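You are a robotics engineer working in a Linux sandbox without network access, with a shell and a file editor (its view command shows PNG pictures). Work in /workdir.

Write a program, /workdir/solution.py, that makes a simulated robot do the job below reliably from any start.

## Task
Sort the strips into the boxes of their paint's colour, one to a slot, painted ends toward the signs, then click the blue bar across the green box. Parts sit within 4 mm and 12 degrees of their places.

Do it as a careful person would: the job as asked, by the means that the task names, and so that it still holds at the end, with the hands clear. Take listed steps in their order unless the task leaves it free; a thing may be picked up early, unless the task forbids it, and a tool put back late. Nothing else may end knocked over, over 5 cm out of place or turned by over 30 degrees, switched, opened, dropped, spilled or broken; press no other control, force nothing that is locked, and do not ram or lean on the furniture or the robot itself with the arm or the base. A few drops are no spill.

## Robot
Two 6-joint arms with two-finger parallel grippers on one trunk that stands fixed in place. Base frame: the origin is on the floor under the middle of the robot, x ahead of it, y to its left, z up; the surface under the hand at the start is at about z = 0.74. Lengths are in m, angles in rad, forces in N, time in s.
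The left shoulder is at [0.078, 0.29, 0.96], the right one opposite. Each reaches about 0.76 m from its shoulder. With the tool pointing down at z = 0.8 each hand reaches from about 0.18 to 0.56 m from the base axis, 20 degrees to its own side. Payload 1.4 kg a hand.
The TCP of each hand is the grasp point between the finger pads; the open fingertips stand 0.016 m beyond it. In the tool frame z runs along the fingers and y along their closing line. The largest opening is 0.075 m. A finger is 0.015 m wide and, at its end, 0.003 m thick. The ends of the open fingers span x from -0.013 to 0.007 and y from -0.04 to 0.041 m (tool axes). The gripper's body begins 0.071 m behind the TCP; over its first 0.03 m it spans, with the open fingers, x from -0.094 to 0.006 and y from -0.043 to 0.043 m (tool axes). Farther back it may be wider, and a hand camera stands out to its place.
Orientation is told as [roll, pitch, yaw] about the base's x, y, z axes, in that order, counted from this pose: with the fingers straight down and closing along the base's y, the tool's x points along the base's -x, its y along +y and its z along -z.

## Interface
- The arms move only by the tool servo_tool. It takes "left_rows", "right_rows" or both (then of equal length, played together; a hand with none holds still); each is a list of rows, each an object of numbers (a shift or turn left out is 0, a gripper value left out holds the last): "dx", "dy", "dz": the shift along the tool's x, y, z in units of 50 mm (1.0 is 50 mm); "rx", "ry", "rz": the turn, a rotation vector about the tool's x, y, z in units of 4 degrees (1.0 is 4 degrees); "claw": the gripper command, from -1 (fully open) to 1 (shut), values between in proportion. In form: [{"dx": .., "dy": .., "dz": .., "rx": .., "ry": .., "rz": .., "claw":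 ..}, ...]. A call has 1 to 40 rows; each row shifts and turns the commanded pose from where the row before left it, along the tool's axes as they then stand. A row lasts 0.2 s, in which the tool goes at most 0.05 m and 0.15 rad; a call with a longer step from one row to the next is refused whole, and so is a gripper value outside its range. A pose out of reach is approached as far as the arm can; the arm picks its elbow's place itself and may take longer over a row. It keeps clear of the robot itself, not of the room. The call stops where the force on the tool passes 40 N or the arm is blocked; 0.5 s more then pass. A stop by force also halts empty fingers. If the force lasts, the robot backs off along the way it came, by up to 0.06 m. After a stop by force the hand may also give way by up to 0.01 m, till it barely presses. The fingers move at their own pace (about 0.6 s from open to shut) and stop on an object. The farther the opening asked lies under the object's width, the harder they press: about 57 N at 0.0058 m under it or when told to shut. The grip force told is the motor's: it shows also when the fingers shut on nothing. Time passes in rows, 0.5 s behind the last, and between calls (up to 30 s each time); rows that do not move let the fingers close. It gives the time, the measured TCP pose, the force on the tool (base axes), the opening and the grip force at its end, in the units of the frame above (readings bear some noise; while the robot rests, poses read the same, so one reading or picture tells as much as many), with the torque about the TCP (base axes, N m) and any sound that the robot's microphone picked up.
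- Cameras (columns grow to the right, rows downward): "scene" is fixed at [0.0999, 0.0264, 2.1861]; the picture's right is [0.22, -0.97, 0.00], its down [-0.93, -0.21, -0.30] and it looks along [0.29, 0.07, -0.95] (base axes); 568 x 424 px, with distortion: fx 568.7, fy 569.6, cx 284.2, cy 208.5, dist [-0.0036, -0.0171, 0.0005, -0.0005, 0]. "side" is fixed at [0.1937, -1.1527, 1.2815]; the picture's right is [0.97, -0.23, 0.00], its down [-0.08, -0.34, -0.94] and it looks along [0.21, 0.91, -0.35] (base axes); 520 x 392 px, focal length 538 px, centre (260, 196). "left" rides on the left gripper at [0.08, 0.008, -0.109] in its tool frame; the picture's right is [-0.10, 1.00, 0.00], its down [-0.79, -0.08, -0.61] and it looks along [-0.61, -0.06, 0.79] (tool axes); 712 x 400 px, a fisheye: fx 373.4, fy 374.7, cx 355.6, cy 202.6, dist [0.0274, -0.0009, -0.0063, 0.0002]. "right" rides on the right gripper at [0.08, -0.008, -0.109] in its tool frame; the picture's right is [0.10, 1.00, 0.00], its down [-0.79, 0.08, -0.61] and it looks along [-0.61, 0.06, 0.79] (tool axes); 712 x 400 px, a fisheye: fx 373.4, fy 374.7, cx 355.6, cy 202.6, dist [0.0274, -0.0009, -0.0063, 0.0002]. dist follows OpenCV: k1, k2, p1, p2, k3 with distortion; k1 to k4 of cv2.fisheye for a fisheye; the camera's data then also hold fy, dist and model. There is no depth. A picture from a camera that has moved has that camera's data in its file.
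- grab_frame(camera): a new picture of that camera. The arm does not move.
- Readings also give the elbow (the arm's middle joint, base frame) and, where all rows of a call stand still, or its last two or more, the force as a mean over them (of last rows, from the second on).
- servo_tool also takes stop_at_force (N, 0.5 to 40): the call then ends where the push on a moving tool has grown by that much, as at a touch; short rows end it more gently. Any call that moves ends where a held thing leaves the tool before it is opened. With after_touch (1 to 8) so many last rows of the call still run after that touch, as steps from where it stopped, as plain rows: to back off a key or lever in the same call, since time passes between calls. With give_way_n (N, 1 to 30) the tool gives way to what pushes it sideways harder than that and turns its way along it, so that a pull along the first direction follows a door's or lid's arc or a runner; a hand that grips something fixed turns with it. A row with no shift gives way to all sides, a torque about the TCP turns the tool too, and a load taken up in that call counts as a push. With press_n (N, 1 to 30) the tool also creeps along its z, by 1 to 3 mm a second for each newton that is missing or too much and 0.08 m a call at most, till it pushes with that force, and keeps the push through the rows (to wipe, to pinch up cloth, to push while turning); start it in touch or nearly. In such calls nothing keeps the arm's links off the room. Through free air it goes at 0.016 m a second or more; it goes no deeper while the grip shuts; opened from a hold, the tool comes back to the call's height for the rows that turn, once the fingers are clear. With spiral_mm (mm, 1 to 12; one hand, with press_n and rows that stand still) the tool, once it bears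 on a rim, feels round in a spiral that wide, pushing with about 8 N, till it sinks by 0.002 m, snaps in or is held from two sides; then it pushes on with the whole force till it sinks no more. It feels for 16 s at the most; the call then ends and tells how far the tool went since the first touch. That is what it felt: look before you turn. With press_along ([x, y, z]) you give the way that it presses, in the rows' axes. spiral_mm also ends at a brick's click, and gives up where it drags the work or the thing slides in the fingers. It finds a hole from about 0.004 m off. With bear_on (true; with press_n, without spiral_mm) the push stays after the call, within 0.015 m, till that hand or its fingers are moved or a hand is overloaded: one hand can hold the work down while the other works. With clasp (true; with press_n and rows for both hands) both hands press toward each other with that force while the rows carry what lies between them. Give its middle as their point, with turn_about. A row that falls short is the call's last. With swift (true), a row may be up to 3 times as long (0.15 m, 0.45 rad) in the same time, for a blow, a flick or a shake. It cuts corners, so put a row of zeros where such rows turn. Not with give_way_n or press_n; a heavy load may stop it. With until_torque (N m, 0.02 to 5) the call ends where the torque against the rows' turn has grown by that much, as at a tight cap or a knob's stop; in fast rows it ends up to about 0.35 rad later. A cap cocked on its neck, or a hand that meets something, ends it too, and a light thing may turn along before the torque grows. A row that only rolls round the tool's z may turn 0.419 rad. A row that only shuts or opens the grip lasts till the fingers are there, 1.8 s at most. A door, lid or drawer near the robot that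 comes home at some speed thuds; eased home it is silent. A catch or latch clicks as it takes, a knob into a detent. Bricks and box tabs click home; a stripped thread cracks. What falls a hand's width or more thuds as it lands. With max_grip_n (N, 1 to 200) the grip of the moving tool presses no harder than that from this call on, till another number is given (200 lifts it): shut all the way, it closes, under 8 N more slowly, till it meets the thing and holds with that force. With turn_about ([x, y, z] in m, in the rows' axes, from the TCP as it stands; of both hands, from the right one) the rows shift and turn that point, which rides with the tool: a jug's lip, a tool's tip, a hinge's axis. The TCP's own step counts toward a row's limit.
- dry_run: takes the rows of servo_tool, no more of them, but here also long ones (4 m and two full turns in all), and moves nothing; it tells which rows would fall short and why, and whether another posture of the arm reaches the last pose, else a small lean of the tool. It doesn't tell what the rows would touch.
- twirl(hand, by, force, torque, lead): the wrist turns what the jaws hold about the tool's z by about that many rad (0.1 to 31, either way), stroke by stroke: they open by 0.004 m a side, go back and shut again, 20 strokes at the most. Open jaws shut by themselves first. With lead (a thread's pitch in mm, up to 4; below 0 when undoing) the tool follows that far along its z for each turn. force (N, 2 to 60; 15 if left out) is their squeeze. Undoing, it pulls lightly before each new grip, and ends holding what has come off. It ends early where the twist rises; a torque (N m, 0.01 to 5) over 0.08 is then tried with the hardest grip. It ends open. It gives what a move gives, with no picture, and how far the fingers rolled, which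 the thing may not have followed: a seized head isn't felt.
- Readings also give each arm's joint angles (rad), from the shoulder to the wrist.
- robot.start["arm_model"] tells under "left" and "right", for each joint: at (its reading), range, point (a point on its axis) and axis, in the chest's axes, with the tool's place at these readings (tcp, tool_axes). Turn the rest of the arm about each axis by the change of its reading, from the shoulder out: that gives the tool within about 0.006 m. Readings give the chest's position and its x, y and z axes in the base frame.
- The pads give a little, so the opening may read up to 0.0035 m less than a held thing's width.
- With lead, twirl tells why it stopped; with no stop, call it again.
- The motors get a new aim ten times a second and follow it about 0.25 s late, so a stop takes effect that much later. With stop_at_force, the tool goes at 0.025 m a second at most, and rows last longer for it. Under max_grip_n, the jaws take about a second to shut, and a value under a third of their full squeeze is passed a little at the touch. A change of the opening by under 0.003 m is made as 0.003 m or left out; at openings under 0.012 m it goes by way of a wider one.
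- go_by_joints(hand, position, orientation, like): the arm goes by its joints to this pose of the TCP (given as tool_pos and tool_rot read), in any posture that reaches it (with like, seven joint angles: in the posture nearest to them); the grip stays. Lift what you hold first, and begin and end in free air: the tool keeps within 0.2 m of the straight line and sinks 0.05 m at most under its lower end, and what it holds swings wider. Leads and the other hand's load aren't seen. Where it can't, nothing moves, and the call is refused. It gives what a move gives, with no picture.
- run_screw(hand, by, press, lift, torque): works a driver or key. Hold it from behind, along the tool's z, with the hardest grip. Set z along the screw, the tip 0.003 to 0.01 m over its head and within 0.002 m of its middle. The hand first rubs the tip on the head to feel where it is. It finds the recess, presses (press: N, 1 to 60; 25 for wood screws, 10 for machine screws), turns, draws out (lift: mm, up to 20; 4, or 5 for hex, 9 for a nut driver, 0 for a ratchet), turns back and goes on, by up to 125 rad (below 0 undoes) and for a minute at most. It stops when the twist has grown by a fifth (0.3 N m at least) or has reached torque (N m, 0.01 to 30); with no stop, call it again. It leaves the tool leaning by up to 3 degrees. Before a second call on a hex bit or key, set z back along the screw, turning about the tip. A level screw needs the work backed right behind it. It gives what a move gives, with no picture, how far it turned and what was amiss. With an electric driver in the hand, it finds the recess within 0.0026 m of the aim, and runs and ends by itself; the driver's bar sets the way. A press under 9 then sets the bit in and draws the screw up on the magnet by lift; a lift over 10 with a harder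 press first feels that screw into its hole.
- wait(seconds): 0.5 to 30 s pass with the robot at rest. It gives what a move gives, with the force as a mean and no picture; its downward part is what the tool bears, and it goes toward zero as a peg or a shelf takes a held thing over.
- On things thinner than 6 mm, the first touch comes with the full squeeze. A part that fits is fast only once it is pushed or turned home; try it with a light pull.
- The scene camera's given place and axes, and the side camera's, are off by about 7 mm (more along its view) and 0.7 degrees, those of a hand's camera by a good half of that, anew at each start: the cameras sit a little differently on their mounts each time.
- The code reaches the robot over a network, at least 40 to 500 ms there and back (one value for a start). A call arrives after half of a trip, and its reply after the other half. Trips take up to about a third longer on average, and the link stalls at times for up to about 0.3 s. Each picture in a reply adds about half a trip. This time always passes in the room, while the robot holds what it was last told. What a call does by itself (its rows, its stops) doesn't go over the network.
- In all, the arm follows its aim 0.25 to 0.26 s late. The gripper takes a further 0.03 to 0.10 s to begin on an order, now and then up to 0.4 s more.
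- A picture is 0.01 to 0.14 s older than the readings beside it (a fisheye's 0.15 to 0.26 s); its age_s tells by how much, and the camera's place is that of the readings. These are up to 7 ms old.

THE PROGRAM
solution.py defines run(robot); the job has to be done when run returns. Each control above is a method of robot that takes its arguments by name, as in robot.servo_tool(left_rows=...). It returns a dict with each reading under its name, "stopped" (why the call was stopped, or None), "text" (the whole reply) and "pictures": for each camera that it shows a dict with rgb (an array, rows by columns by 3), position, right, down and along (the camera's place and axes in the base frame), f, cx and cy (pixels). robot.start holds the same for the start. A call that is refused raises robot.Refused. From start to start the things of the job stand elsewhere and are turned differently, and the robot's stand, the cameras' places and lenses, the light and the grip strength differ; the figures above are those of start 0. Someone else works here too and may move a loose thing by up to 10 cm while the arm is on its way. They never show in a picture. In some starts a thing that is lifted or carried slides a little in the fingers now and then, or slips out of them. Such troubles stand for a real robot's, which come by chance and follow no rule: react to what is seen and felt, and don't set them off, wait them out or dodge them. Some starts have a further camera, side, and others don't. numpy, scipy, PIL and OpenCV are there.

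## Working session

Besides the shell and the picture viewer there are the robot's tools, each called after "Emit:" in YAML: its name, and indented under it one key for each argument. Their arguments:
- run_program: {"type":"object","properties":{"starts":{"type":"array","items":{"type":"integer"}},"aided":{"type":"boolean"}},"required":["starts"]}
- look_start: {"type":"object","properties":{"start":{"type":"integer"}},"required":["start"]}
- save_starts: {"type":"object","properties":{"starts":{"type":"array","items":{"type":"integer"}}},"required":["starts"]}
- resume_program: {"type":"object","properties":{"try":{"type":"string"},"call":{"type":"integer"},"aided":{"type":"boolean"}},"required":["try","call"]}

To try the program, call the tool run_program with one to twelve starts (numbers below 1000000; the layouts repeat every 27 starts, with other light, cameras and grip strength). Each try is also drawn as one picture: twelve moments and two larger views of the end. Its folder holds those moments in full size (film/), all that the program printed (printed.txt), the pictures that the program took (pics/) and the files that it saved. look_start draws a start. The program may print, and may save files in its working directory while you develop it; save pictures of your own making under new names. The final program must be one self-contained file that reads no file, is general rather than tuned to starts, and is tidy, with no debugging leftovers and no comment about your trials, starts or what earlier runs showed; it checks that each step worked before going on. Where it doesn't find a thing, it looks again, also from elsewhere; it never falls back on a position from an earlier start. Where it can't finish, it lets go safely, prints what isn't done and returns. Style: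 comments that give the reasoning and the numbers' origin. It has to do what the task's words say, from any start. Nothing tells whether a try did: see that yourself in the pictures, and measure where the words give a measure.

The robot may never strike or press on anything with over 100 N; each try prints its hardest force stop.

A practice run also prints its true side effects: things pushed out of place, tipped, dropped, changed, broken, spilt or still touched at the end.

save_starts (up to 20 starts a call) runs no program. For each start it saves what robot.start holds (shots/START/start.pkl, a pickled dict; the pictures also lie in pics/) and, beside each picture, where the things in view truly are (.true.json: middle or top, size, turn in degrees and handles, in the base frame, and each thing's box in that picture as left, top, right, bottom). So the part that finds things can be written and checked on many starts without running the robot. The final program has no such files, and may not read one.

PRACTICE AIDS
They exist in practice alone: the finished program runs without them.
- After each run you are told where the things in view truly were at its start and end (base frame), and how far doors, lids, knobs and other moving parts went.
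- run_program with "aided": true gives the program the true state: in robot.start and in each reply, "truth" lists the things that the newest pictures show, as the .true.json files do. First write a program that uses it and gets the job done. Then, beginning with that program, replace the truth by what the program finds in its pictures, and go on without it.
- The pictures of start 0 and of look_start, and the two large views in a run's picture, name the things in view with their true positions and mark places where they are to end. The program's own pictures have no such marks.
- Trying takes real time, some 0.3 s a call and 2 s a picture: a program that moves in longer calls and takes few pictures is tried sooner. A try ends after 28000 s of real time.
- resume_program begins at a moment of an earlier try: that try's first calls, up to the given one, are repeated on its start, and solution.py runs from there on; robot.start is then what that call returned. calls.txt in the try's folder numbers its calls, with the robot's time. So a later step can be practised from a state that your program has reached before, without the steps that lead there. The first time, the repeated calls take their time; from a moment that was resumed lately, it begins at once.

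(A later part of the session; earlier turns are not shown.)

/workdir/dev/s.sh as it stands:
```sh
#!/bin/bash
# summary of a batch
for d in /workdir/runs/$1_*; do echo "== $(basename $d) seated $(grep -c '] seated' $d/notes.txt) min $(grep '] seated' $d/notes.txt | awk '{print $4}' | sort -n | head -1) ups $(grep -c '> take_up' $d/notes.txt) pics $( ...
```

Emit:
run_program:
  starts: [579,580,581,582,583,584,585,586,587,588,589,590]

```text
start 579: the program ran to its end; ended at 846 s after 612 calls; force stops 0; side effects: none; picture: runs/056_start579/film.png
truly, at the start (base frame, m): yellow-tipped strip middle [0.498, 0.498, 0.766], turned -86.0 degrees; green-tipped strip middle [0.499, 0.476, 0.766], turned -86.0 degrees; green-tipped strip middle [0.501, 0.454, 0.766], turned 94.0 degrees; yellow-tipped strip middle [0.502, 0.432, 0.766], turned -86.0 degrees; green-tipped strip middle [0.503, 0.41, 0.766], turned -86.0 degrees; yellow-tipped strip middle [0.505, 0.388, 0.766], turned 94.0 degrees; yellow-tipped strip middle [0.506, 0.366, 0.766], turned -86.0 degrees; green-tipped strip middle [0.507, 0.345, 0.766], turned -86.0 degrees; green-tipped strip middle [0.412, -0.192, 0.766], turned -73.0 degrees; red-tipped strip middle [0.419, -0.213, 0.766], turned 107.0 degrees; green-tipped strip middle [0.425, -0.234, 0.766], turned -73.0 degrees; green-tipped strip middle [0.432, -0.255, 0.766], turned -73.0 degrees; red-tipped strip middle [0.438, -0.276, 0.766], turned -73.0 degrees; red-tipped strip middle [0.445, -0.297, 0.766], turned -73.0 degrees; green-tipped strip middle [0.452, -0.318, 0.766], turned 107.0 degrees; red-tipped strip middle [0.458, -0.339, 0.766], turned -73.0 degrees
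truly, at the end (base frame, m): yellow-tipped strip middle [0.561, 0.286, 0.766], turned -90.0 degrees; green-tipped strip middle [0.56, 0.167, 0.766], turned -90.0 degrees; green-tipped strip middle [0.561, 0.101, 0.766], turned -90.0 degrees; yellow-tipped strip middle [0.561, 0.264, 0.766], turned -90.0 degrees; green-tipped strip middle [0.56, 0.145, 0.766], turned -90.0 degrees; yellow-tipped strip middle [0.56, 0.22, 0.766], turned -90.0 degrees; yellow-tipped strip middle [0.56, 0.242, 0.766], turned -90.0 degrees; green-tipped strip middle [0.561, 0.123, 0.766], turned -90.0 degrees; green-tipped strip middle [0.559, 0.013, 0.766], turned -90.0 degrees; red-tipped strip middle [0.56, -0.04, 0.766], turned -90.0 degrees; green-tipped strip middle [0.559, 0.035, 0.766], turned -90.0 degrees; green-tipped strip middle [0.559, 0.057, 0.766], turned -90.0 degrees; red-tipped strip middle [0.559, -0.106, 0.766], turned -90.0 degrees; red-tipped strip middle [0.561, -0.084, 0.766], turned -90.0 degrees; green-tipped strip middle [0.561, 0.079, 0.766], turned -90.0 degrees; red-tipped strip middle [0.56, -0.062, 0.766], turned -90.0 degrees
Done: 16 strips are in their slots and the bar has clicked in.

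start 580: the program ran to its end; ended at 924 s after 601 calls; force stops 0; side effects: none; picture: runs/056_start580/film.png
truly, at the start (base frame, m): yellow-tipped strip middle [0.476, 0.472, 0.766], turned -92.0 degrees; green-tipped strip middle [0.475, 0.451, 0.766], turned -92.0 degrees; green-tipped strip middle [0.475, 0.429, 0.766], turned 88.0 degrees; yellow-tipped strip middle [0.474, 0.407, 0.766], turned -92.0 degrees; green-tipped strip middle [0.473, 0.385, 0.766], turned -92.0 degrees; yellow-tipped strip middle [0.472, 0.363, 0.766], turned 88.0 degrees; yellow-tipped strip middle [0.472, 0.341, 0.766], turned -92.0 degrees; green-tipped strip middle [0.471, 0.319, 0.766], turned -92.0 degrees; green-tipped strip middle [0.541, -0.275, 0.766], turned -70.0 degrees; red-tipped strip middle [0.548, -0.296, 0.766], turned 110.0 degrees; green-tipped strip middle [0.556, -0.316, 0.766], turned -70.0 degrees; green-tipped strip middle [0.563, -0.337, 0.766], turned -70.0 degrees; red-tipped strip middle [0.571, -0.358, 0.766], turned -70.0 degrees; red-tipped strip middle [0.578, -0.379, 0.766], turned -70.0 degrees; green-tipped strip middle [0.586, -0.399, 0.766], turned 110.0 degrees; red-tipped strip middle [0.593, -0.42, 0.766], turned -70.0 degrees
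truly, at the end (base frame, m): yellow-tipped strip middle [0.509, 0.236, 0.766], turned -90.0 degrees; green-tipped strip middle [0.511, 0.117, 0.766], turned -90.0 degrees; green-tipped strip middle [0.512, 0.051, 0.766], turned -90.0 degrees; yellow-tipped strip middle [0.512, 0.214, 0.766], turned -90.0 degrees; green-tipped strip middle [0.51, 0.094, 0.766], turned -90.0 degrees; yellow-tipped strip middle [0.512, 0.17, 0.766], turned -90.0 degrees; yellow-tipped strip middle [0.512, 0.192, 0.766], turned -90.0 degrees; green-tipped strip middle [0.511, 0.073, 0.766], turned -90.0 degrees; green-tipped strip middle [0.51, -0.037, 0.766], turned -90.0 degrees; red-tipped strip middle [0.51, -0.09, 0.766], turned -90.0 degrees; green-tipped strip middle [0.509, -0.015, 0.766], turned -90.0 degrees; green-tipped strip middle [0.511, 0.007, 0.766], turned -90.0 degrees; red-tipped strip middle [0.51, -0.156, 0.766], turned -90.0 degrees; red-tipped strip middle [0.508, -0.135, 0.766], turned -90.0 degrees; green-tipped strip middle [0.511, 0.029, 0.766], turned -90.0 degrees; red-tipped strip middle [0.51, -0.112, 0.766], turned -90.0 degrees
Done: 16 strips are in their slots and the bar has clicked in.

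start 581: the program ran to its end; ended at 913 s after 642 calls; force stops 0; side effects: none; picture: runs/056_start581/film.png
truly, at the start (base frame, m): yellow-tipped strip middle [0.424, 0.45, 0.766], turned -57.0 degrees; green-tipped strip middle [0.436, 0.431, 0.766], turned -57.0 degrees; green-tipped strip middle [0.448, 0.413, 0.766], turned 123.0 degrees; yellow-tipped strip middle [0.46, 0.394, 0.766], turned -57.0 degrees; green-tipped strip middle [0.472, 0.376, 0.766], turned -57.0 degrees; yellow-tipped strip middle [0.484, 0.357, 0.766], turned 123.0 degrees; yellow-tipped strip middle [0.496, 0.339, 0.766], turned -57.0 degrees; green-tipped strip middle [0.507, 0.32, 0.766], turned -57.0 degrees; green-tipped strip middle [0.569, -0.243, 0.766], turned -80.0 degrees; red-tipped strip middle [0.573, -0.265, 0.766], turned 100.0 degrees; green-tipped strip middle [0.577, -0.286, 0.766], turned -80.0 degrees; green-tipped strip middle [0.581, -0.308, 0.766], turned -80.0 degrees; red-tipped strip middle [0.585, -0.33, 0.766], turned -80.0 degrees; red-tipped strip middle [0.588, -0.351, 0.766], turned -80.0 degrees; green-tipped strip middle [0.592, -0.373, 0.766], turned 100.0 degrees; red-tipped strip middle [0.596, -0.395, 0.766], turned -80.0 degrees
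truly, at the end (base frame, m): yellow-tipped strip middle [0.56, 0.236, 0.766], turned -90.0 degrees; green-tipped strip middle [0.561, 0.116, 0.766], turned -90.0 degrees; green-tipped strip middle [0.561, 0.051, 0.766], turned -90.0 degrees; yellow-tipped strip middle [0.559, 0.214, 0.766], turned -90.0 degrees; green-tipped strip middle [0.56, 0.095, 0.766], turned -90.0 degrees; yellow-tipped strip middle [0.562, 0.17, 0.766], turned -90.0 degrees; yellow-tipped strip middle [0.561, 0.192, 0.766], turned -90.0 degrees; green-tipped strip middle [0.559, 0.073, 0.766], turned -90.0 degrees; green-tipped strip middle [0.56, -0.037, 0.766], turned -90.0 degrees; red-tipped strip middle [0.56, -0.09, 0.766], turned -90.0 degrees; green-tipped strip middle [0.561, -0.015, 0.766], turned -90.0 degrees; green-tipped strip middle [0.559, 0.007, 0.766], turned -90.0 degrees; red-tipped strip middle [0.558, -0.156, 0.766], turned -90.0 degrees; red-tipped strip middle [0.559, -0.134, 0.766], turned -90.0 degrees; green-tipped strip middle [0.561, 0.029, 0.766], turned -90.0 degrees; red-tipped strip middle [0.561, -0.112, 0.766], turned -90.0 degrees
Done: 16 strips are in their slots and the bar has clicked in.

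start 582: the program ran to its end; ended at 1066 s after 602 calls; force stops 0; side effects: none; picture: runs/056_start582/film.png
truly, at the start (base frame, m): yellow-tipped strip middle [0.458, 0.401, 0.766], turned -73.0 degrees; green-tipped strip middle [0.464, 0.38, 0.766], turned -73.0 degrees; green-tipped strip middle [0.471, 0.359, 0.766], turned 107.0 degrees; yellow-tipped strip middle [0.477, 0.338, 0.766], turned -73.0 degrees; green-tipped strip middle [0.484, 0.317, 0.766], turned -73.0 degrees; yellow-tipped strip middle [0.491, 0.296, 0.766], turned 107.0 degrees; yellow-tipped strip middle [0.497, 0.275, 0.766], turned -73.0 degrees; green-tipped strip middle [0.504, 0.254, 0.766], turned -73.0 degrees; green-tipped strip middle [0.596, -0.348, 0.766], turned -113.0 degrees; red-tipped strip middle [0.588, -0.369, 0.766], turned 67.0 degrees; green-tipped strip middle [0.579, -0.389, 0.766], turned -113.0 degrees; green-tipped strip middle [0.571, -0.409, 0.766], turned -113.0 degrees; red-tipped strip middle [0.562, -0.43, 0.766], turned -113.0 degrees; red-tipped strip middle [0.554, -0.45, 0.766], turned -113.0 degrees; green-tipped strip middle [0.545, -0.47, 0.766], turned 67.0 degrees; red-tipped strip middle [0.537, -0.49, 0.766], turned -113.0 degrees
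truly, at the end (base frame, m): yellow-tipped strip middle [0.511, 0.136, 0.766], turned -90.0 degrees; green-tipped strip middle [0.511, 0.017, 0.766], turned -90.0 degrees; green-tipped strip middle [0.509, -0.049, 0.766], turned -90.0 degrees; yellow-tipped strip middle [0.51, 0.114, 0.766], turned -90.0 degrees; green-tipped strip middle [0.509, -0.005, 0.766], turned -90.0 degrees; yellow-tipped strip middle [0.511, 0.07, 0.766], turned -90.0 degrees; yellow-tipped strip middle [0.511, 0.092, 0.766], turned -90.0 degrees; green-tipped strip middle [0.511, -0.027, 0.766], turned -90.0 degrees; green-tipped strip middle [0.509, -0.137, 0.766], turned -90.0 degrees; red-tipped strip middle [0.51, -0.19, 0.766], turned -90.0 degrees; green-tipped strip middle [0.511, -0.115, 0.766], turned -90.0 degrees; green-tipped strip middle [0.51, -0.093, 0.766], turned -90.0 degrees; red-tipped strip middle [0.509, -0.256, 0.766], turned -90.0 degrees; red-tipped strip middle [0.51, -0.234, 0.766], turned -90.0 degrees; green-tipped strip middle [0.51, -0.071, 0.766], turned -90.0 degrees; red-tipped strip middle [0.51, -0.212, 0.766], turned -90.0 degrees
Done: 16 strips are in their slots and the bar has clicked in.

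start 583: the program ran to its end; ended at 1181 s after 658 calls; force stops 0; side effects: none; picture: runs/056_start583/film.png
truly, at the start (base frame, m): yellow-tipped strip middle [0.424, 0.42, 0.766], turned -91.0 degrees; green-tipped strip middle [0.424, 0.398, 0.766], turned -91.0 degrees; green-tipped strip middle [0.424, 0.376, 0.766], turned 89.0 degrees; yellow-tipped strip middle [0.423, 0.354, 0.766], turned -91.0 degrees; green-tipped strip middle [0.423, 0.332, 0.766], turned -91.0 degrees; yellow-tipped strip middle [0.422, 0.31, 0.766], turned 89.0 degrees; yellow-tipped strip middle [0.422, 0.288, 0.766], turned -91.0 degrees; green-tipped strip middle [0.422, 0.266, 0.766], turned -91.0 degrees; green-tipped strip middle [0.54, -0.307, 0.766], turned -99.0 degrees; red-tipped strip middle [0.537, -0.329, 0.766], turned 81.0 degrees; green-tipped strip middle [0.533, -0.351, 0.766], turned -99.0 degrees; green-tipped strip middle [0.53, -0.373, 0.766], turned -99.0 degrees; red-tipped strip middle [0.526, -0.394, 0.766], turned -99.0 degrees; red-tipped strip middle [0.523, -0.416, 0.766], turned -99.0 degrees; green-tipped strip middle [0.519, -0.438, 0.766], turned 81.0 degrees; red-tipped strip middle [0.516, -0.459, 0.766], turned -99.0 degrees
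truly, at the end (base frame, m): yellow-tipped strip middle [0.509, 0.186, 0.766], turned -90.0 degrees; green-tipped strip middle [0.511, 0.067, 0.766], turned -90.0 degrees; green-tipped strip middle [0.511, 0.001, 0.766], turned -90.0 degrees; yellow-tipped strip middle [0.51, 0.164, 0.766], turned -90.0 degrees; green-tipped strip middle [0.51, 0.045, 0.766], turned -90.0 degrees; yellow-tipped strip middle [0.511, 0.12, 0.766], turned -90.0 degrees; yellow-tipped strip middle [0.509, 0.142, 0.766], turned -90.0 degrees; green-tipped strip middle [0.511, 0.022, 0.766], turned -90.0 degrees; green-tipped strip middle [0.509, -0.088, 0.766], turned -90.0 degrees; red-tipped strip middle [0.511, -0.14, 0.766], turned -90.0 degrees; green-tipped strip middle [0.51, -0.065, 0.766], turned -90.0 degrees; green-tipped strip middle [0.51, -0.043, 0.766], turned -90.0 degrees; red-tipped strip middle [0.51, -0.206, 0.766], turned -90.0 degrees; red-tipped strip middle [0.509, -0.184, 0.766], turned -90.0 degrees; green-tipped strip middle [0.509, -0.021, 0.766], turned -90.0 degrees; red-tipped strip middle [0.509, -0.162, 0.766], turned -90.0 degrees
Done: 16 strips are in their slots and the bar has clicked in.

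start 584: the program ran to its end; ended at 822 s after 588 calls; force stops 0; side effects: none; picture: runs/056_start584/film.png
truly, at the start (base frame, m): yellow-tipped strip middle [0.459, 0.393, 0.766], turned -111.0 degrees; green-tipped strip middle [0.451, 0.372, 0.766], turned -111.0 degrees; green-tipped strip middle [0.443, 0.351, 0.766], turned 69.0 degrees; yellow-tipped strip middle [0.435, 0.331, 0.766], turned -111.0 degrees; green-tipped strip middle [0.428, 0.31, 0.766], turned -111.0 degrees; yellow-tipped strip middle [0.42, 0.29, 0.766], turned 69.0 degrees; yellow-tipped strip middle [0.412, 0.269, 0.766], turned -111.0 degrees; green-tipped strip middle [0.404, 0.249, 0.766], turned -111.0 degrees; green-tipped strip middle [0.532, -0.331, 0.766], turned -105.0 degrees; red-tipped strip middle [0.526, -0.353, 0.766], turned 75.0 degrees; green-tipped strip middle [0.52, -0.374, 0.766], turned -105.0 degrees; green-tipped strip middle [0.515, -0.395, 0.766], turned -105.0 degrees; red-tipped strip middle [0.509, -0.417, 0.766], turned -105.0 degrees; red-tipped strip middle [0.504, -0.438, 0.766], turned -105.0 degrees; green-tipped strip middle [0.498, -0.459, 0.766], turned 75.0 degrees; red-tipped strip middle [0.492, -0.48, 0.766], turned -105.0 degrees
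truly, at the end (base frame, m): yellow-tipped strip middle [0.511, 0.135, 0.766], turned -90.0 degrees; green-tipped strip middle [0.51, 0.017, 0.766], turned -90.0 degrees; green-tipped strip middle [0.511, -0.05, 0.766], turned -90.0 degrees; yellow-tipped strip middle [0.51, 0.114, 0.766], turned -90.0 degrees; green-tipped strip middle [0.511, -0.005, 0.766], turned -90.0 degrees; yellow-tipped strip middle [0.51, 0.07, 0.766], turned -90.0 degrees; yellow-tipped strip middle [0.51, 0.092, 0.766], turned -90.0 degrees; green-tipped strip middle [0.509, -0.027, 0.766], turned -90.0 degrees; green-tipped strip middle [0.511, -0.137, 0.766], turned -90.0 degrees; red-tipped strip middle [0.511, -0.19, 0.766], turned -90.0 degrees; green-tipped strip middle [0.511, -0.115, 0.766], turned -90.0 degrees; green-tipped strip middle [0.51, -0.093, 0.766], turned -90.0 degrees; red-tipped strip middle [0.51, -0.256, 0.766], turned -90.0 degrees; red-tipped strip middle [0.51, -0.234, 0.766], turned -90.0 degrees; green-tipped strip middle [0.509, -0.072, 0.766], turned -90.0 degrees; red-tipped strip middle [0.511, -0.212, 0.766], turned -90.0 degrees
Done: 16 strips are in their slots and the bar has clicked in.

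start 585: the program ran to its end; ended at 855 s after 628 calls; force stops 0; side effects: none; picture: runs/056_start585/film.png
truly, at the start (base frame, m): yellow-tipped strip middle [0.542, 0.415, 0.766], turned -96.0 degrees; green-tipped strip middle [0.54, 0.393, 0.766], turned -96.0 degrees; green-tipped strip middle [0.537, 0.371, 0.766], turned 84.0 degrees; yellow-tipped strip middle [0.535, 0.349, 0.766], turned -96.0 degrees; green-tipped strip middle [0.532, 0.327, 0.766], turned -96.0 degrees; yellow-tipped strip middle [0.53, 0.305, 0.766], turned 84.0 degrees; yellow-tipped strip middle [0.528, 0.283, 0.766], turned -96.0 degrees; green-tipped strip middle [0.525, 0.261, 0.766], turned -96.0 degrees; green-tipped strip middle [0.421, -0.299, 0.766], turned -71.0 degrees; red-tipped strip middle [0.428, -0.32, 0.766], turned 109.0 degrees; green-tipped strip middle [0.435, -0.34, 0.766], turned -71.0 degrees; green-tipped strip middle [0.443, -0.361, 0.766], turned -71.0 degrees; red-tipped strip middle [0.45, -0.382, 0.766], turned -71.0 degrees; red-tipped strip middle [0.457, -0.402, 0.766], turned -71.0 degrees; green-tipped strip middle [0.465, -0.423, 0.766], turned 109.0 degrees; red-tipped strip middle [0.472, -0.444, 0.766], turned -71.0 degrees
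truly, at the end (base frame, m): yellow-tipped strip middle [0.561, 0.186, 0.766], turned -90.0 degrees; green-tipped strip middle [0.559, 0.067, 0.766], turned -90.0 degrees; green-tipped strip middle [0.559, 0.001, 0.766], turned -90.0 degrees; yellow-tipped strip middle [0.56, 0.164, 0.766], turned -90.0 degrees; green-tipped strip middle [0.559, 0.044, 0.766], turned -90.0 degrees; yellow-tipped strip middle [0.56, 0.12, 0.766], turned -90.0 degrees; yellow-tipped strip middle [0.56, 0.142, 0.766], turned -90.0 degrees; green-tipped strip middle [0.56, 0.023, 0.766], turned -90.0 degrees; green-tipped strip middle [0.56, -0.087, 0.766], turned -90.0 degrees; red-tipped strip middle [0.561, -0.14, 0.766], turned -90.0 degrees; green-tipped strip middle [0.559, -0.065, 0.766], turned -90.0 degrees; green-tipped strip middle [0.561, -0.043, 0.766], turned -90.0 degrees; red-tipped strip middle [0.561, -0.206, 0.766], turned -90.0 degrees; red-tipped strip middle [0.56, -0.184, 0.766], turned -90.0 degrees; green-tipped strip middle [0.56, -0.021, 0.766], turned -90.0 degrees; red-tipped strip middle [0.561, -0.162, 0.766], turned -90.0 degrees
Done: 16 strips are in their slots and the bar has clicked in.

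start 586: the program ran to its end; ended at 1069 s after 678 calls; force stops 0; side effects: none; picture: runs/056_start586/film.png
truly, at the start (base frame, m): yellow-tipped strip middle [0.549, 0.382, 0.766], turned -126.0 degrees; green-tipped strip middle [0.536, 0.364, 0.766], turned -126.0 degrees; green-tipped strip middle [0.523, 0.347, 0.766], turned 54.0 degrees; yellow-tipped strip middle [0.509, 0.329, 0.766], turned -126.0 degrees; green-tipped strip middle [0.496, 0.311, 0.766], turned -126.0 degrees; yellow-tipped strip middle [0.483, 0.293, 0.766], turned 54.0 degrees; yellow-tipped strip middle [0.47, 0.276, 0.766], turned -126.0 degrees; green-tipped strip middle [0.457, 0.258, 0.766], turned -126.0 degrees; green-tipped strip middle [0.52, -0.345, 0.766], turned -86.0 degrees; red-tipped strip middle [0.521, -0.367, 0.766], turned 94.0 degrees; green-tipped strip middle [0.523, -0.389, 0.766], turned -86.0 degrees; green-tipped strip middle [0.524, -0.411, 0.766], turned -86.0 degrees; red-tipped strip middle [0.526, -0.433, 0.766], turned -86.0 degrees; red-tipped strip middle [0.527, -0.455, 0.766], turned -86.0 degrees; green-tipped strip middle [0.529, -0.477, 0.766], turned 94.0 degrees; red-tipped strip middle [0.53, -0.499, 0.766], turned -86.0 degrees
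truly, at the end (base frame, m): yellow-tipped strip middle [0.511, 0.136, 0.766], turned -90.0 degrees; green-tipped strip middle [0.511, 0.017, 0.766], turned -90.0 degrees; green-tipped strip middle [0.509, -0.049, 0.766], turned -90.0 degrees; yellow-tipped strip middle [0.511, 0.114, 0.766], turned -90.0 degrees; green-tipped strip middle [0.511, -0.005, 0.766], turned -90.0 degrees; yellow-tipped strip middle [0.511, 0.07, 0.766], turned -90.0 degrees; yellow-tipped strip middle [0.509, 0.092, 0.766], turned -90.0 degrees; green-tipped strip middle [0.51, -0.027, 0.766], turned -90.0 degrees; green-tipped strip middle [0.509, -0.137, 0.766], turned -90.0 degrees; red-tipped strip middle [0.511, -0.19, 0.766], turned -90.0 degrees; green-tipped strip middle [0.51, -0.115, 0.766], turned -90.0 degrees; green-tipped strip middle [0.511, -0.093, 0.766], turned -90.0 degrees; red-tipped strip middle [0.511, -0.256, 0.766], turned -90.0 degrees; red-tipped strip middle [0.511, -0.234, 0.766], turned -90.0 degrees; green-tipped strip middle [0.511, -0.071, 0.766], turned -90.0 degrees; red-tipped strip middle [0.51, -0.212, 0.766], turned -90.0 degrees
Done: 16 strips are in their slots and the bar has clicked in.

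start 587: the program ran to its end; ended at 939 s after 619 calls; force stops 0; side effects: none; picture: runs/056_start587/film.png
truly, at the start (base frame, m): yellow-tipped strip middle [0.479, 0.391, 0.766], turned -93.0 degrees; green-tipped strip middle [0.478, 0.369, 0.766], turned -93.0 degrees; green-tipped strip middle [0.477, 0.347, 0.766], turned 87.0 degrees; yellow-tipped strip middle [0.476, 0.325, 0.766], turned -93.0 degrees; green-tipped strip middle [0.475, 0.303, 0.766], turned -93.0 degrees; yellow-tipped strip middle [0.474, 0.281, 0.766], turned 87.0 degrees; yellow-tipped strip middle [0.473, 0.259, 0.766], turned -93.0 degrees; green-tipped strip middle [0.472, 0.237, 0.766], turned -93.0 degrees; green-tipped strip middle [0.507, -0.297, 0.766], turned -109.0 degrees; red-tipped strip middle [0.5, -0.318, 0.766], turned 71.0 degrees; green-tipped strip middle [0.493, -0.339, 0.766], turned -109.0 degrees; green-tipped strip middle [0.486, -0.359, 0.766], turned -109.0 degrees; red-tipped strip middle [0.479, -0.38, 0.766], turned -109.0 degrees; red-tipped strip middle [0.471, -0.401, 0.766], turned -109.0 degrees; green-tipped strip middle [0.464, -0.422, 0.766], turned 71.0 degrees; red-tipped strip middle [0.457, -0.442, 0.766], turned -109.0 degrees
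truly, at the end (base frame, m): yellow-tipped strip middle [0.561, 0.186, 0.766], turned -90.0 degrees; green-tipped strip middle [0.559, 0.067, 0.766], turned -90.0 degrees; green-tipped strip middle [0.559, 0.001, 0.766], turned -90.0 degrees; yellow-tipped strip middle [0.559, 0.164, 0.766], turned -90.0 degrees; green-tipped strip middle [0.559, 0.044, 0.766], turned -90.0 degrees; yellow-tipped strip middle [0.561, 0.12, 0.766], turned -90.0 degrees; yellow-tipped strip middle [0.562, 0.142, 0.766], turned -90.0 degrees; green-tipped strip middle [0.56, 0.023, 0.766], turned -90.0 degrees; green-tipped strip middle [0.56, -0.087, 0.766], turned -90.0 degrees; red-tipped strip middle [0.561, -0.14, 0.766], turned -90.0 degrees; green-tipped strip middle [0.561, -0.065, 0.766], turned -90.0 degrees; green-tipped strip middle [0.561, -0.043, 0.766], turned -90.0 degrees; red-tipped strip middle [0.559, -0.206, 0.766], turned -90.0 degrees; red-tipped strip middle [0.561, -0.184, 0.766], turned -90.0 degrees; green-tipped strip middle [0.56, -0.021, 0.766], turned -90.0 degrees; red-tipped strip middle [0.561, -0.162, 0.766], turned -90.0 degrees
Done: 16 strips are in their slots and the bar has clicked in.

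start 588: the program ran to its end; ended at 1108 s after 699 calls; force stops 0; side effects: none; picture: runs/056_start588/film.png
truly, at the start (base frame, m): yellow-tipped strip middle [0.454, 0.54, 0.766], turned -58.0 degrees; green-tipped strip middle [0.466, 0.522, 0.766], turned -58.0 degrees; green-tipped strip middle [0.478, 0.503, 0.766], turned 122.0 degrees; yellow-tipped strip middle [0.489, 0.484, 0.766], turned -58.0 degrees; green-tipped strip middle [0.501, 0.465, 0.766], turned -58.0 degrees; yellow-tipped strip middle [0.512, 0.447, 0.766], turned 122.0 degrees; yellow-tipped strip middle [0.524, 0.428, 0.766], turned -58.0 degrees; green-tipped strip middle [0.535, 0.409, 0.766], turned -58.0 degrees; green-tipped strip middle [0.455, -0.202, 0.766], turned -53.0 degrees; red-tipped strip middle [0.468, -0.219, 0.766], turned 127.0 degrees; green-tipped strip middle [0.482, -0.237, 0.766], turned -53.0 degrees; green-tipped strip middle [0.495, -0.255, 0.766], turned -53.0 degrees; red-tipped strip middle [0.508, -0.272, 0.766], turned -53.0 degrees; red-tipped strip middle [0.521, -0.29, 0.766], turned -53.0 degrees; green-tipped strip middle [0.534, -0.308, 0.766], turned 127.0 degrees; red-tipped strip middle [0.547, -0.325, 0.766], turned -53.0 degrees
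truly, at the end (base frame, m): yellow-tipped strip middle [0.51, 0.286, 0.766], turned -90.0 degrees; green-tipped strip middle [0.511, 0.167, 0.766], turned -90.0 degrees; green-tipped strip middle [0.509, 0.101, 0.766], turned -90.0 degrees; yellow-tipped strip middle [0.511, 0.264, 0.766], turned -90.0 degrees; green-tipped strip middle [0.509, 0.145, 0.766], turned -90.0 degrees; yellow-tipped strip middle [0.51, 0.22, 0.766], turned -90.0 degrees; yellow-tipped strip middle [0.509, 0.242, 0.766], turned -90.0 degrees; green-tipped strip middle [0.51, 0.123, 0.766], turned -90.0 degrees; green-tipped strip middle [0.51, 0.013, 0.766], turned -90.0 degrees; red-tipped strip middle [0.511, -0.04, 0.766], turned -90.0 degrees; green-tipped strip middle [0.51, 0.035, 0.766], turned -90.0 degrees; green-tipped strip middle [0.511, 0.057, 0.766], turned -90.0 degrees; red-tipped strip middle [0.509, -0.106, 0.766], turned -90.0 degrees; red-tipped strip middle [0.51, -0.084, 0.766], turned -90.0 degrees; green-tipped strip middle [0.511, 0.079, 0.766], turned -90.0 degrees; red-tipped strip middle [0.51, -0.062, 0.766], turned -90.0 degrees
Done: 16 strips are in their slots and the bar has clicked in.

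start 589: the program ran to its end; ended at 1005 s after 674 calls; force stops 0; side effects: none; picture: runs/056_start589/film.png
truly, at the start (base frame, m): yellow-tipped strip middle [0.408, 0.544, 0.766], turned -83.0 degrees; green-tipped strip middle [0.411, 0.522, 0.766], turned -83.0 degrees; green-tipped strip middle [0.414, 0.5, 0.766], turned 97.0 degrees; yellow-tipped strip middle [0.417, 0.478, 0.766], turned -83.0 degrees; green-tipped strip middle [0.42, 0.456, 0.766], turned -83.0 degrees; yellow-tipped strip middle [0.422, 0.434, 0.766], turned 97.0 degrees; yellow-tipped strip middle [0.425, 0.413, 0.766], turned -83.0 degrees; green-tipped strip middle [0.428, 0.391, 0.766], turned -83.0 degrees; green-tipped strip middle [0.506, -0.182, 0.766], turned -86.0 degrees; red-tipped strip middle [0.507, -0.204, 0.766], turned 94.0 degrees; green-tipped strip middle [0.509, -0.226, 0.766], turned -86.0 degrees; green-tipped strip middle [0.511, -0.248, 0.766], turned -86.0 degrees; red-tipped strip middle [0.512, -0.27, 0.766], turned -86.0 degrees; red-tipped strip middle [0.514, -0.292, 0.766], turned -86.0 degrees; green-tipped strip middle [0.516, -0.314, 0.766], turned 94.0 degrees; red-tipped strip middle [0.517, -0.336, 0.766], turned -86.0 degrees
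truly, at the end (base frame, m): yellow-tipped strip middle [0.509, 0.286, 0.766], turned -90.0 degrees; green-tipped strip middle [0.511, 0.167, 0.766], turned -90.0 degrees; green-tipped strip middle [0.511, 0.101, 0.766], turned -90.0 degrees; yellow-tipped strip middle [0.511, 0.264, 0.766], turned -90.0 degrees; green-tipped strip middle [0.511, 0.145, 0.766], turned -90.0 degrees; yellow-tipped strip middle [0.511, 0.22, 0.766], turned -90.0 degrees; yellow-tipped strip middle [0.511, 0.242, 0.766], turned -90.0 degrees; green-tipped strip middle [0.511, 0.123, 0.766], turned -90.0 degrees; green-tipped strip middle [0.509, 0.013, 0.766], turned -90.0 degrees; red-tipped strip middle [0.511, -0.04, 0.766], turned -90.0 degrees; green-tipped strip middle [0.509, 0.035, 0.766], turned -90.0 degrees; green-tipped strip middle [0.51, 0.057, 0.766], turned -90.0 degrees; red-tipped strip middle [0.511, -0.106, 0.766], turned -90.0 degrees; red-tipped strip middle [0.511, -0.084, 0.766], turned -90.0 degrees; green-tipped strip middle [0.511, 0.079, 0.766], turned -90.0 degrees; red-tipped strip middle [0.51, -0.062, 0.766], turned -90.0 degrees
Done: 16 strips are in their slots and the bar has clicked in.

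start 590: the program ran to its end; ended at 938 s after 705 calls; force stops 0; side effects: none; picture: runs/056_start590/film.png
truly, at the start (base frame, m): yellow-tipped strip middle [0.545, 0.395, 0.766], turned -70.0 degrees; green-tipped strip middle [0.552, 0.374, 0.766], turned -70.0 degrees; green-tipped strip middle [0.56, 0.353, 0.766], turned 110.0 degrees; yellow-tipped strip middle [0.567, 0.333, 0.766], turned -70.0 degrees; green-tipped strip middle [0.575, 0.312, 0.766], turned -70.0 degrees; yellow-tipped strip middle [0.582, 0.291, 0.766], turned 110.0 degrees; yellow-tipped strip middle [0.59, 0.271, 0.766], turned -70.0 degrees; green-tipped strip middle [0.597, 0.25, 0.766], turned -70.0 degrees; green-tipped strip middle [0.595, -0.341, 0.766], turned -113.0 degrees; red-tipped strip middle [0.586, -0.361, 0.766], turned 67.0 degrees; green-tipped strip middle [0.577, -0.382, 0.766], turned -113.0 degrees; green-tipped strip middle [0.569, -0.402, 0.766], turned -113.0 degrees; red-tipped strip middle [0.56, -0.422, 0.766], turned -113.0 degrees; red-tipped strip middle [0.551, -0.442, 0.766], turned -113.0 degrees; green-tipped strip middle [0.542, -0.462, 0.766], turned 67.0 degrees; red-tipped strip middle [0.534, -0.483, 0.766], turned -113.0 degrees
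truly, at the end (base frame, m): yellow-tipped strip middle [0.611, 0.136, 0.766], turned -90.0 degrees; green-tipped strip middle [0.61, 0.017, 0.766], turned -90.0 degrees; green-tipped strip middle [0.611, -0.049, 0.766], turned -90.0 degrees; yellow-tipped strip middle [0.609, 0.114, 0.766], turned -90.0 degrees; green-tipped strip middle [0.61, -0.005, 0.766], turned -90.0 degrees; yellow-tipped strip middle [0.611, 0.07, 0.766], turned -90.0 degrees; yellow-tipped strip middle [0.611, 0.092, 0.766], turned -90.0 degrees; green-tipped strip middle [0.611, -0.027, 0.766], turned -90.0 degrees; green-tipped strip middle [0.611, -0.137, 0.766], turned -90.0 degrees; red-tipped strip middle [0.611, -0.19, 0.766], turned -90.0 degrees; green-tipped strip middle [0.61, -0.115, 0.766], turned -90.0 degrees; green-tipped strip middle [0.611, -0.093, 0.766], turned -90.0 degrees; red-tipped strip middle [0.609, -0.256, 0.766], turned -90.0 degrees; red-tipped strip middle [0.611, -0.234, 0.766], turned -90.0 degrees; green-tipped strip middle [0.611, -0.071, 0.766], turned -90.0 degrees; red-tipped strip middle [0.61, -0.212, 0.766], turned -90.0 degrees
Done: 16 strips are in their slots and the bar has clicked in.
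```

```bash
cd /workdir && cat src/[a-z]_*.py > solution.py; dev/s.sh 056 6
```

```text
== 056_start579 seated 16 min 1.0 ups 4 pics [163 838] 1 snap
== 056_start580 seated 16 min 0.98 ups 4 pics [161 915] 1 snap
== 056_start581 seated 16 min 0.97 ups 5 pics [170 904] 1 snap
[79 382] TROUBLE take_up it is not between the fingers
== 056_start582 seated 16 min 0.93 ups 4 pics [155 1056] 1 snap
== 056_start583 seated 16 min 0.9 ups 5 pics [178 1171] 1 snap
[32 185] TROUBLE see_held it has moved in the fingers
== 056_start584 seated 16 min 0.99 ups 4 pics [150 814] 1 snap
== 056_start585 seated 16 min 0.98 ups 4 pics [166 846] 1 snap
[159 780] TROUBLE see_lying it is not where it was
== 056_start586 seated 16 min 0.96 ups 4 pics [183 1060] 1 snap
[175 980] TROUBLE see_lying it is not where it was
== 056_start587 seated 16 min 0.97 ups 4 pics [163 930] 1 snap
== 056_start588 seated 16 min 0.96 ups 4 pics [195 1099] 1 snap
== 056_start589 seated 16 min 0.98 ups 6 pics [173 997] 1 snap
[19 98] TROUBLE see_held it has moved in the fingers
[116 623] TROUBLE see_held it has moved in the fingers
== 056_start590 seated 16 min 0.95 ups 6 pics [182 930] 1 snap
[63 277] TROUBLE see_held it has moved in the fingers
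[112 499] TROUBLE see_held it has moved in the fingers
```

```bash
cd /workdir; ls; ls src dev; wc -l src/*.py solution.py; cat src/[a-z]_*.py | diff - solution.py && echo same; cat build.sh
```

```text
build.sh
dev
old
pics
runs
shots
solution.py
src
start0
tools.py
v
dev:
ba.py
bar_views.pkl
base0.py
boxviews.pkl
cap.py
ends.py
ev.pkl
fal.py
fal2.py
fal3.py
fin.py
fing.pkl
fing.py
fing0.py
fing2.py
geo.py
gripf.py
har.py
held_votes.py
kin.py
lay.pkl
lay.py
lay2.py
lay3.py
lay4.pkl
lay4.py
lying.pkl
lying.py
lying_res.pkl
n.sh
obs.pkl
obs.py
obs2.py
obs3.py
ov.py
p_fric.py
p_ik.py
rack.py
rackviews.pkl
replay.py
rp.py
s.sh
scenes.pkl
se.py
show.py
slips.py
stand2.py
stand3.py
stand4.py
stand5.py
stand6.py
stop.py
t1.py
t10.py
t11.py
t12.py
t13.py
t14.py
t14b.py
t15.py
t16.py
t17.py
t18.py
t19.py
t2.py
t20.py
t21.py
t22.py
t23.py
t24.py
t24s.py
t25.py
t26.py
t27.py
t28.py
t29.py
t3.py
t30.py
t31.py
t32.py
t33.py
t34.py
t35.py
t36.py
t37.py
t38.py
t39.py
t4.py
t40.py
t41.py
t42.py
t43.py
t44.py
t45.py
t46.py
t47.py
t48.py
t49.py
t5.py
t50.py
t51.py
t52.py
t6.py
t7.py
t8.py
t9.py
t_bar.py
t_drag.py
t_drag2.py
t_drop.py
t_drop2.py
t_flat.py
t_flat2.py
t_fp.py
t_fp2.py
t_go.py
t_ho.py
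t_ho2.py
t_ho3.py
t_ho4.py
t_lay.py
t_pull.py
t_relax.py
t_res.py
t_run.py
t_short.py
t_tip.py
t_tip2.py
track.pkl
track2.pkl
trk.py
votes.pkl
wrap.py

src:
a_geo.py
b_vision.py
c_shapes.py
d_arm.py
e_job.py
f_strips.py
g_bar.py
h_run.py
   141 src/a_geo.py
   328 src/b_vision.py
   289 src/c_shapes.py
   244 src/d_arm.py
   334 src/e_job.py
   259 src/f_strips.py
   400 src/g_bar.py
    25 src/h_run.py
  2020 solution.py
  4040 total
same
#!/bin/bash
# build.sh [extra files]: the source parts plus the logging wrapper
cd /workdir; cat src/[a-z]_*.py "$@" dev/wrap.py > solution.py; python -c "import solution"
```

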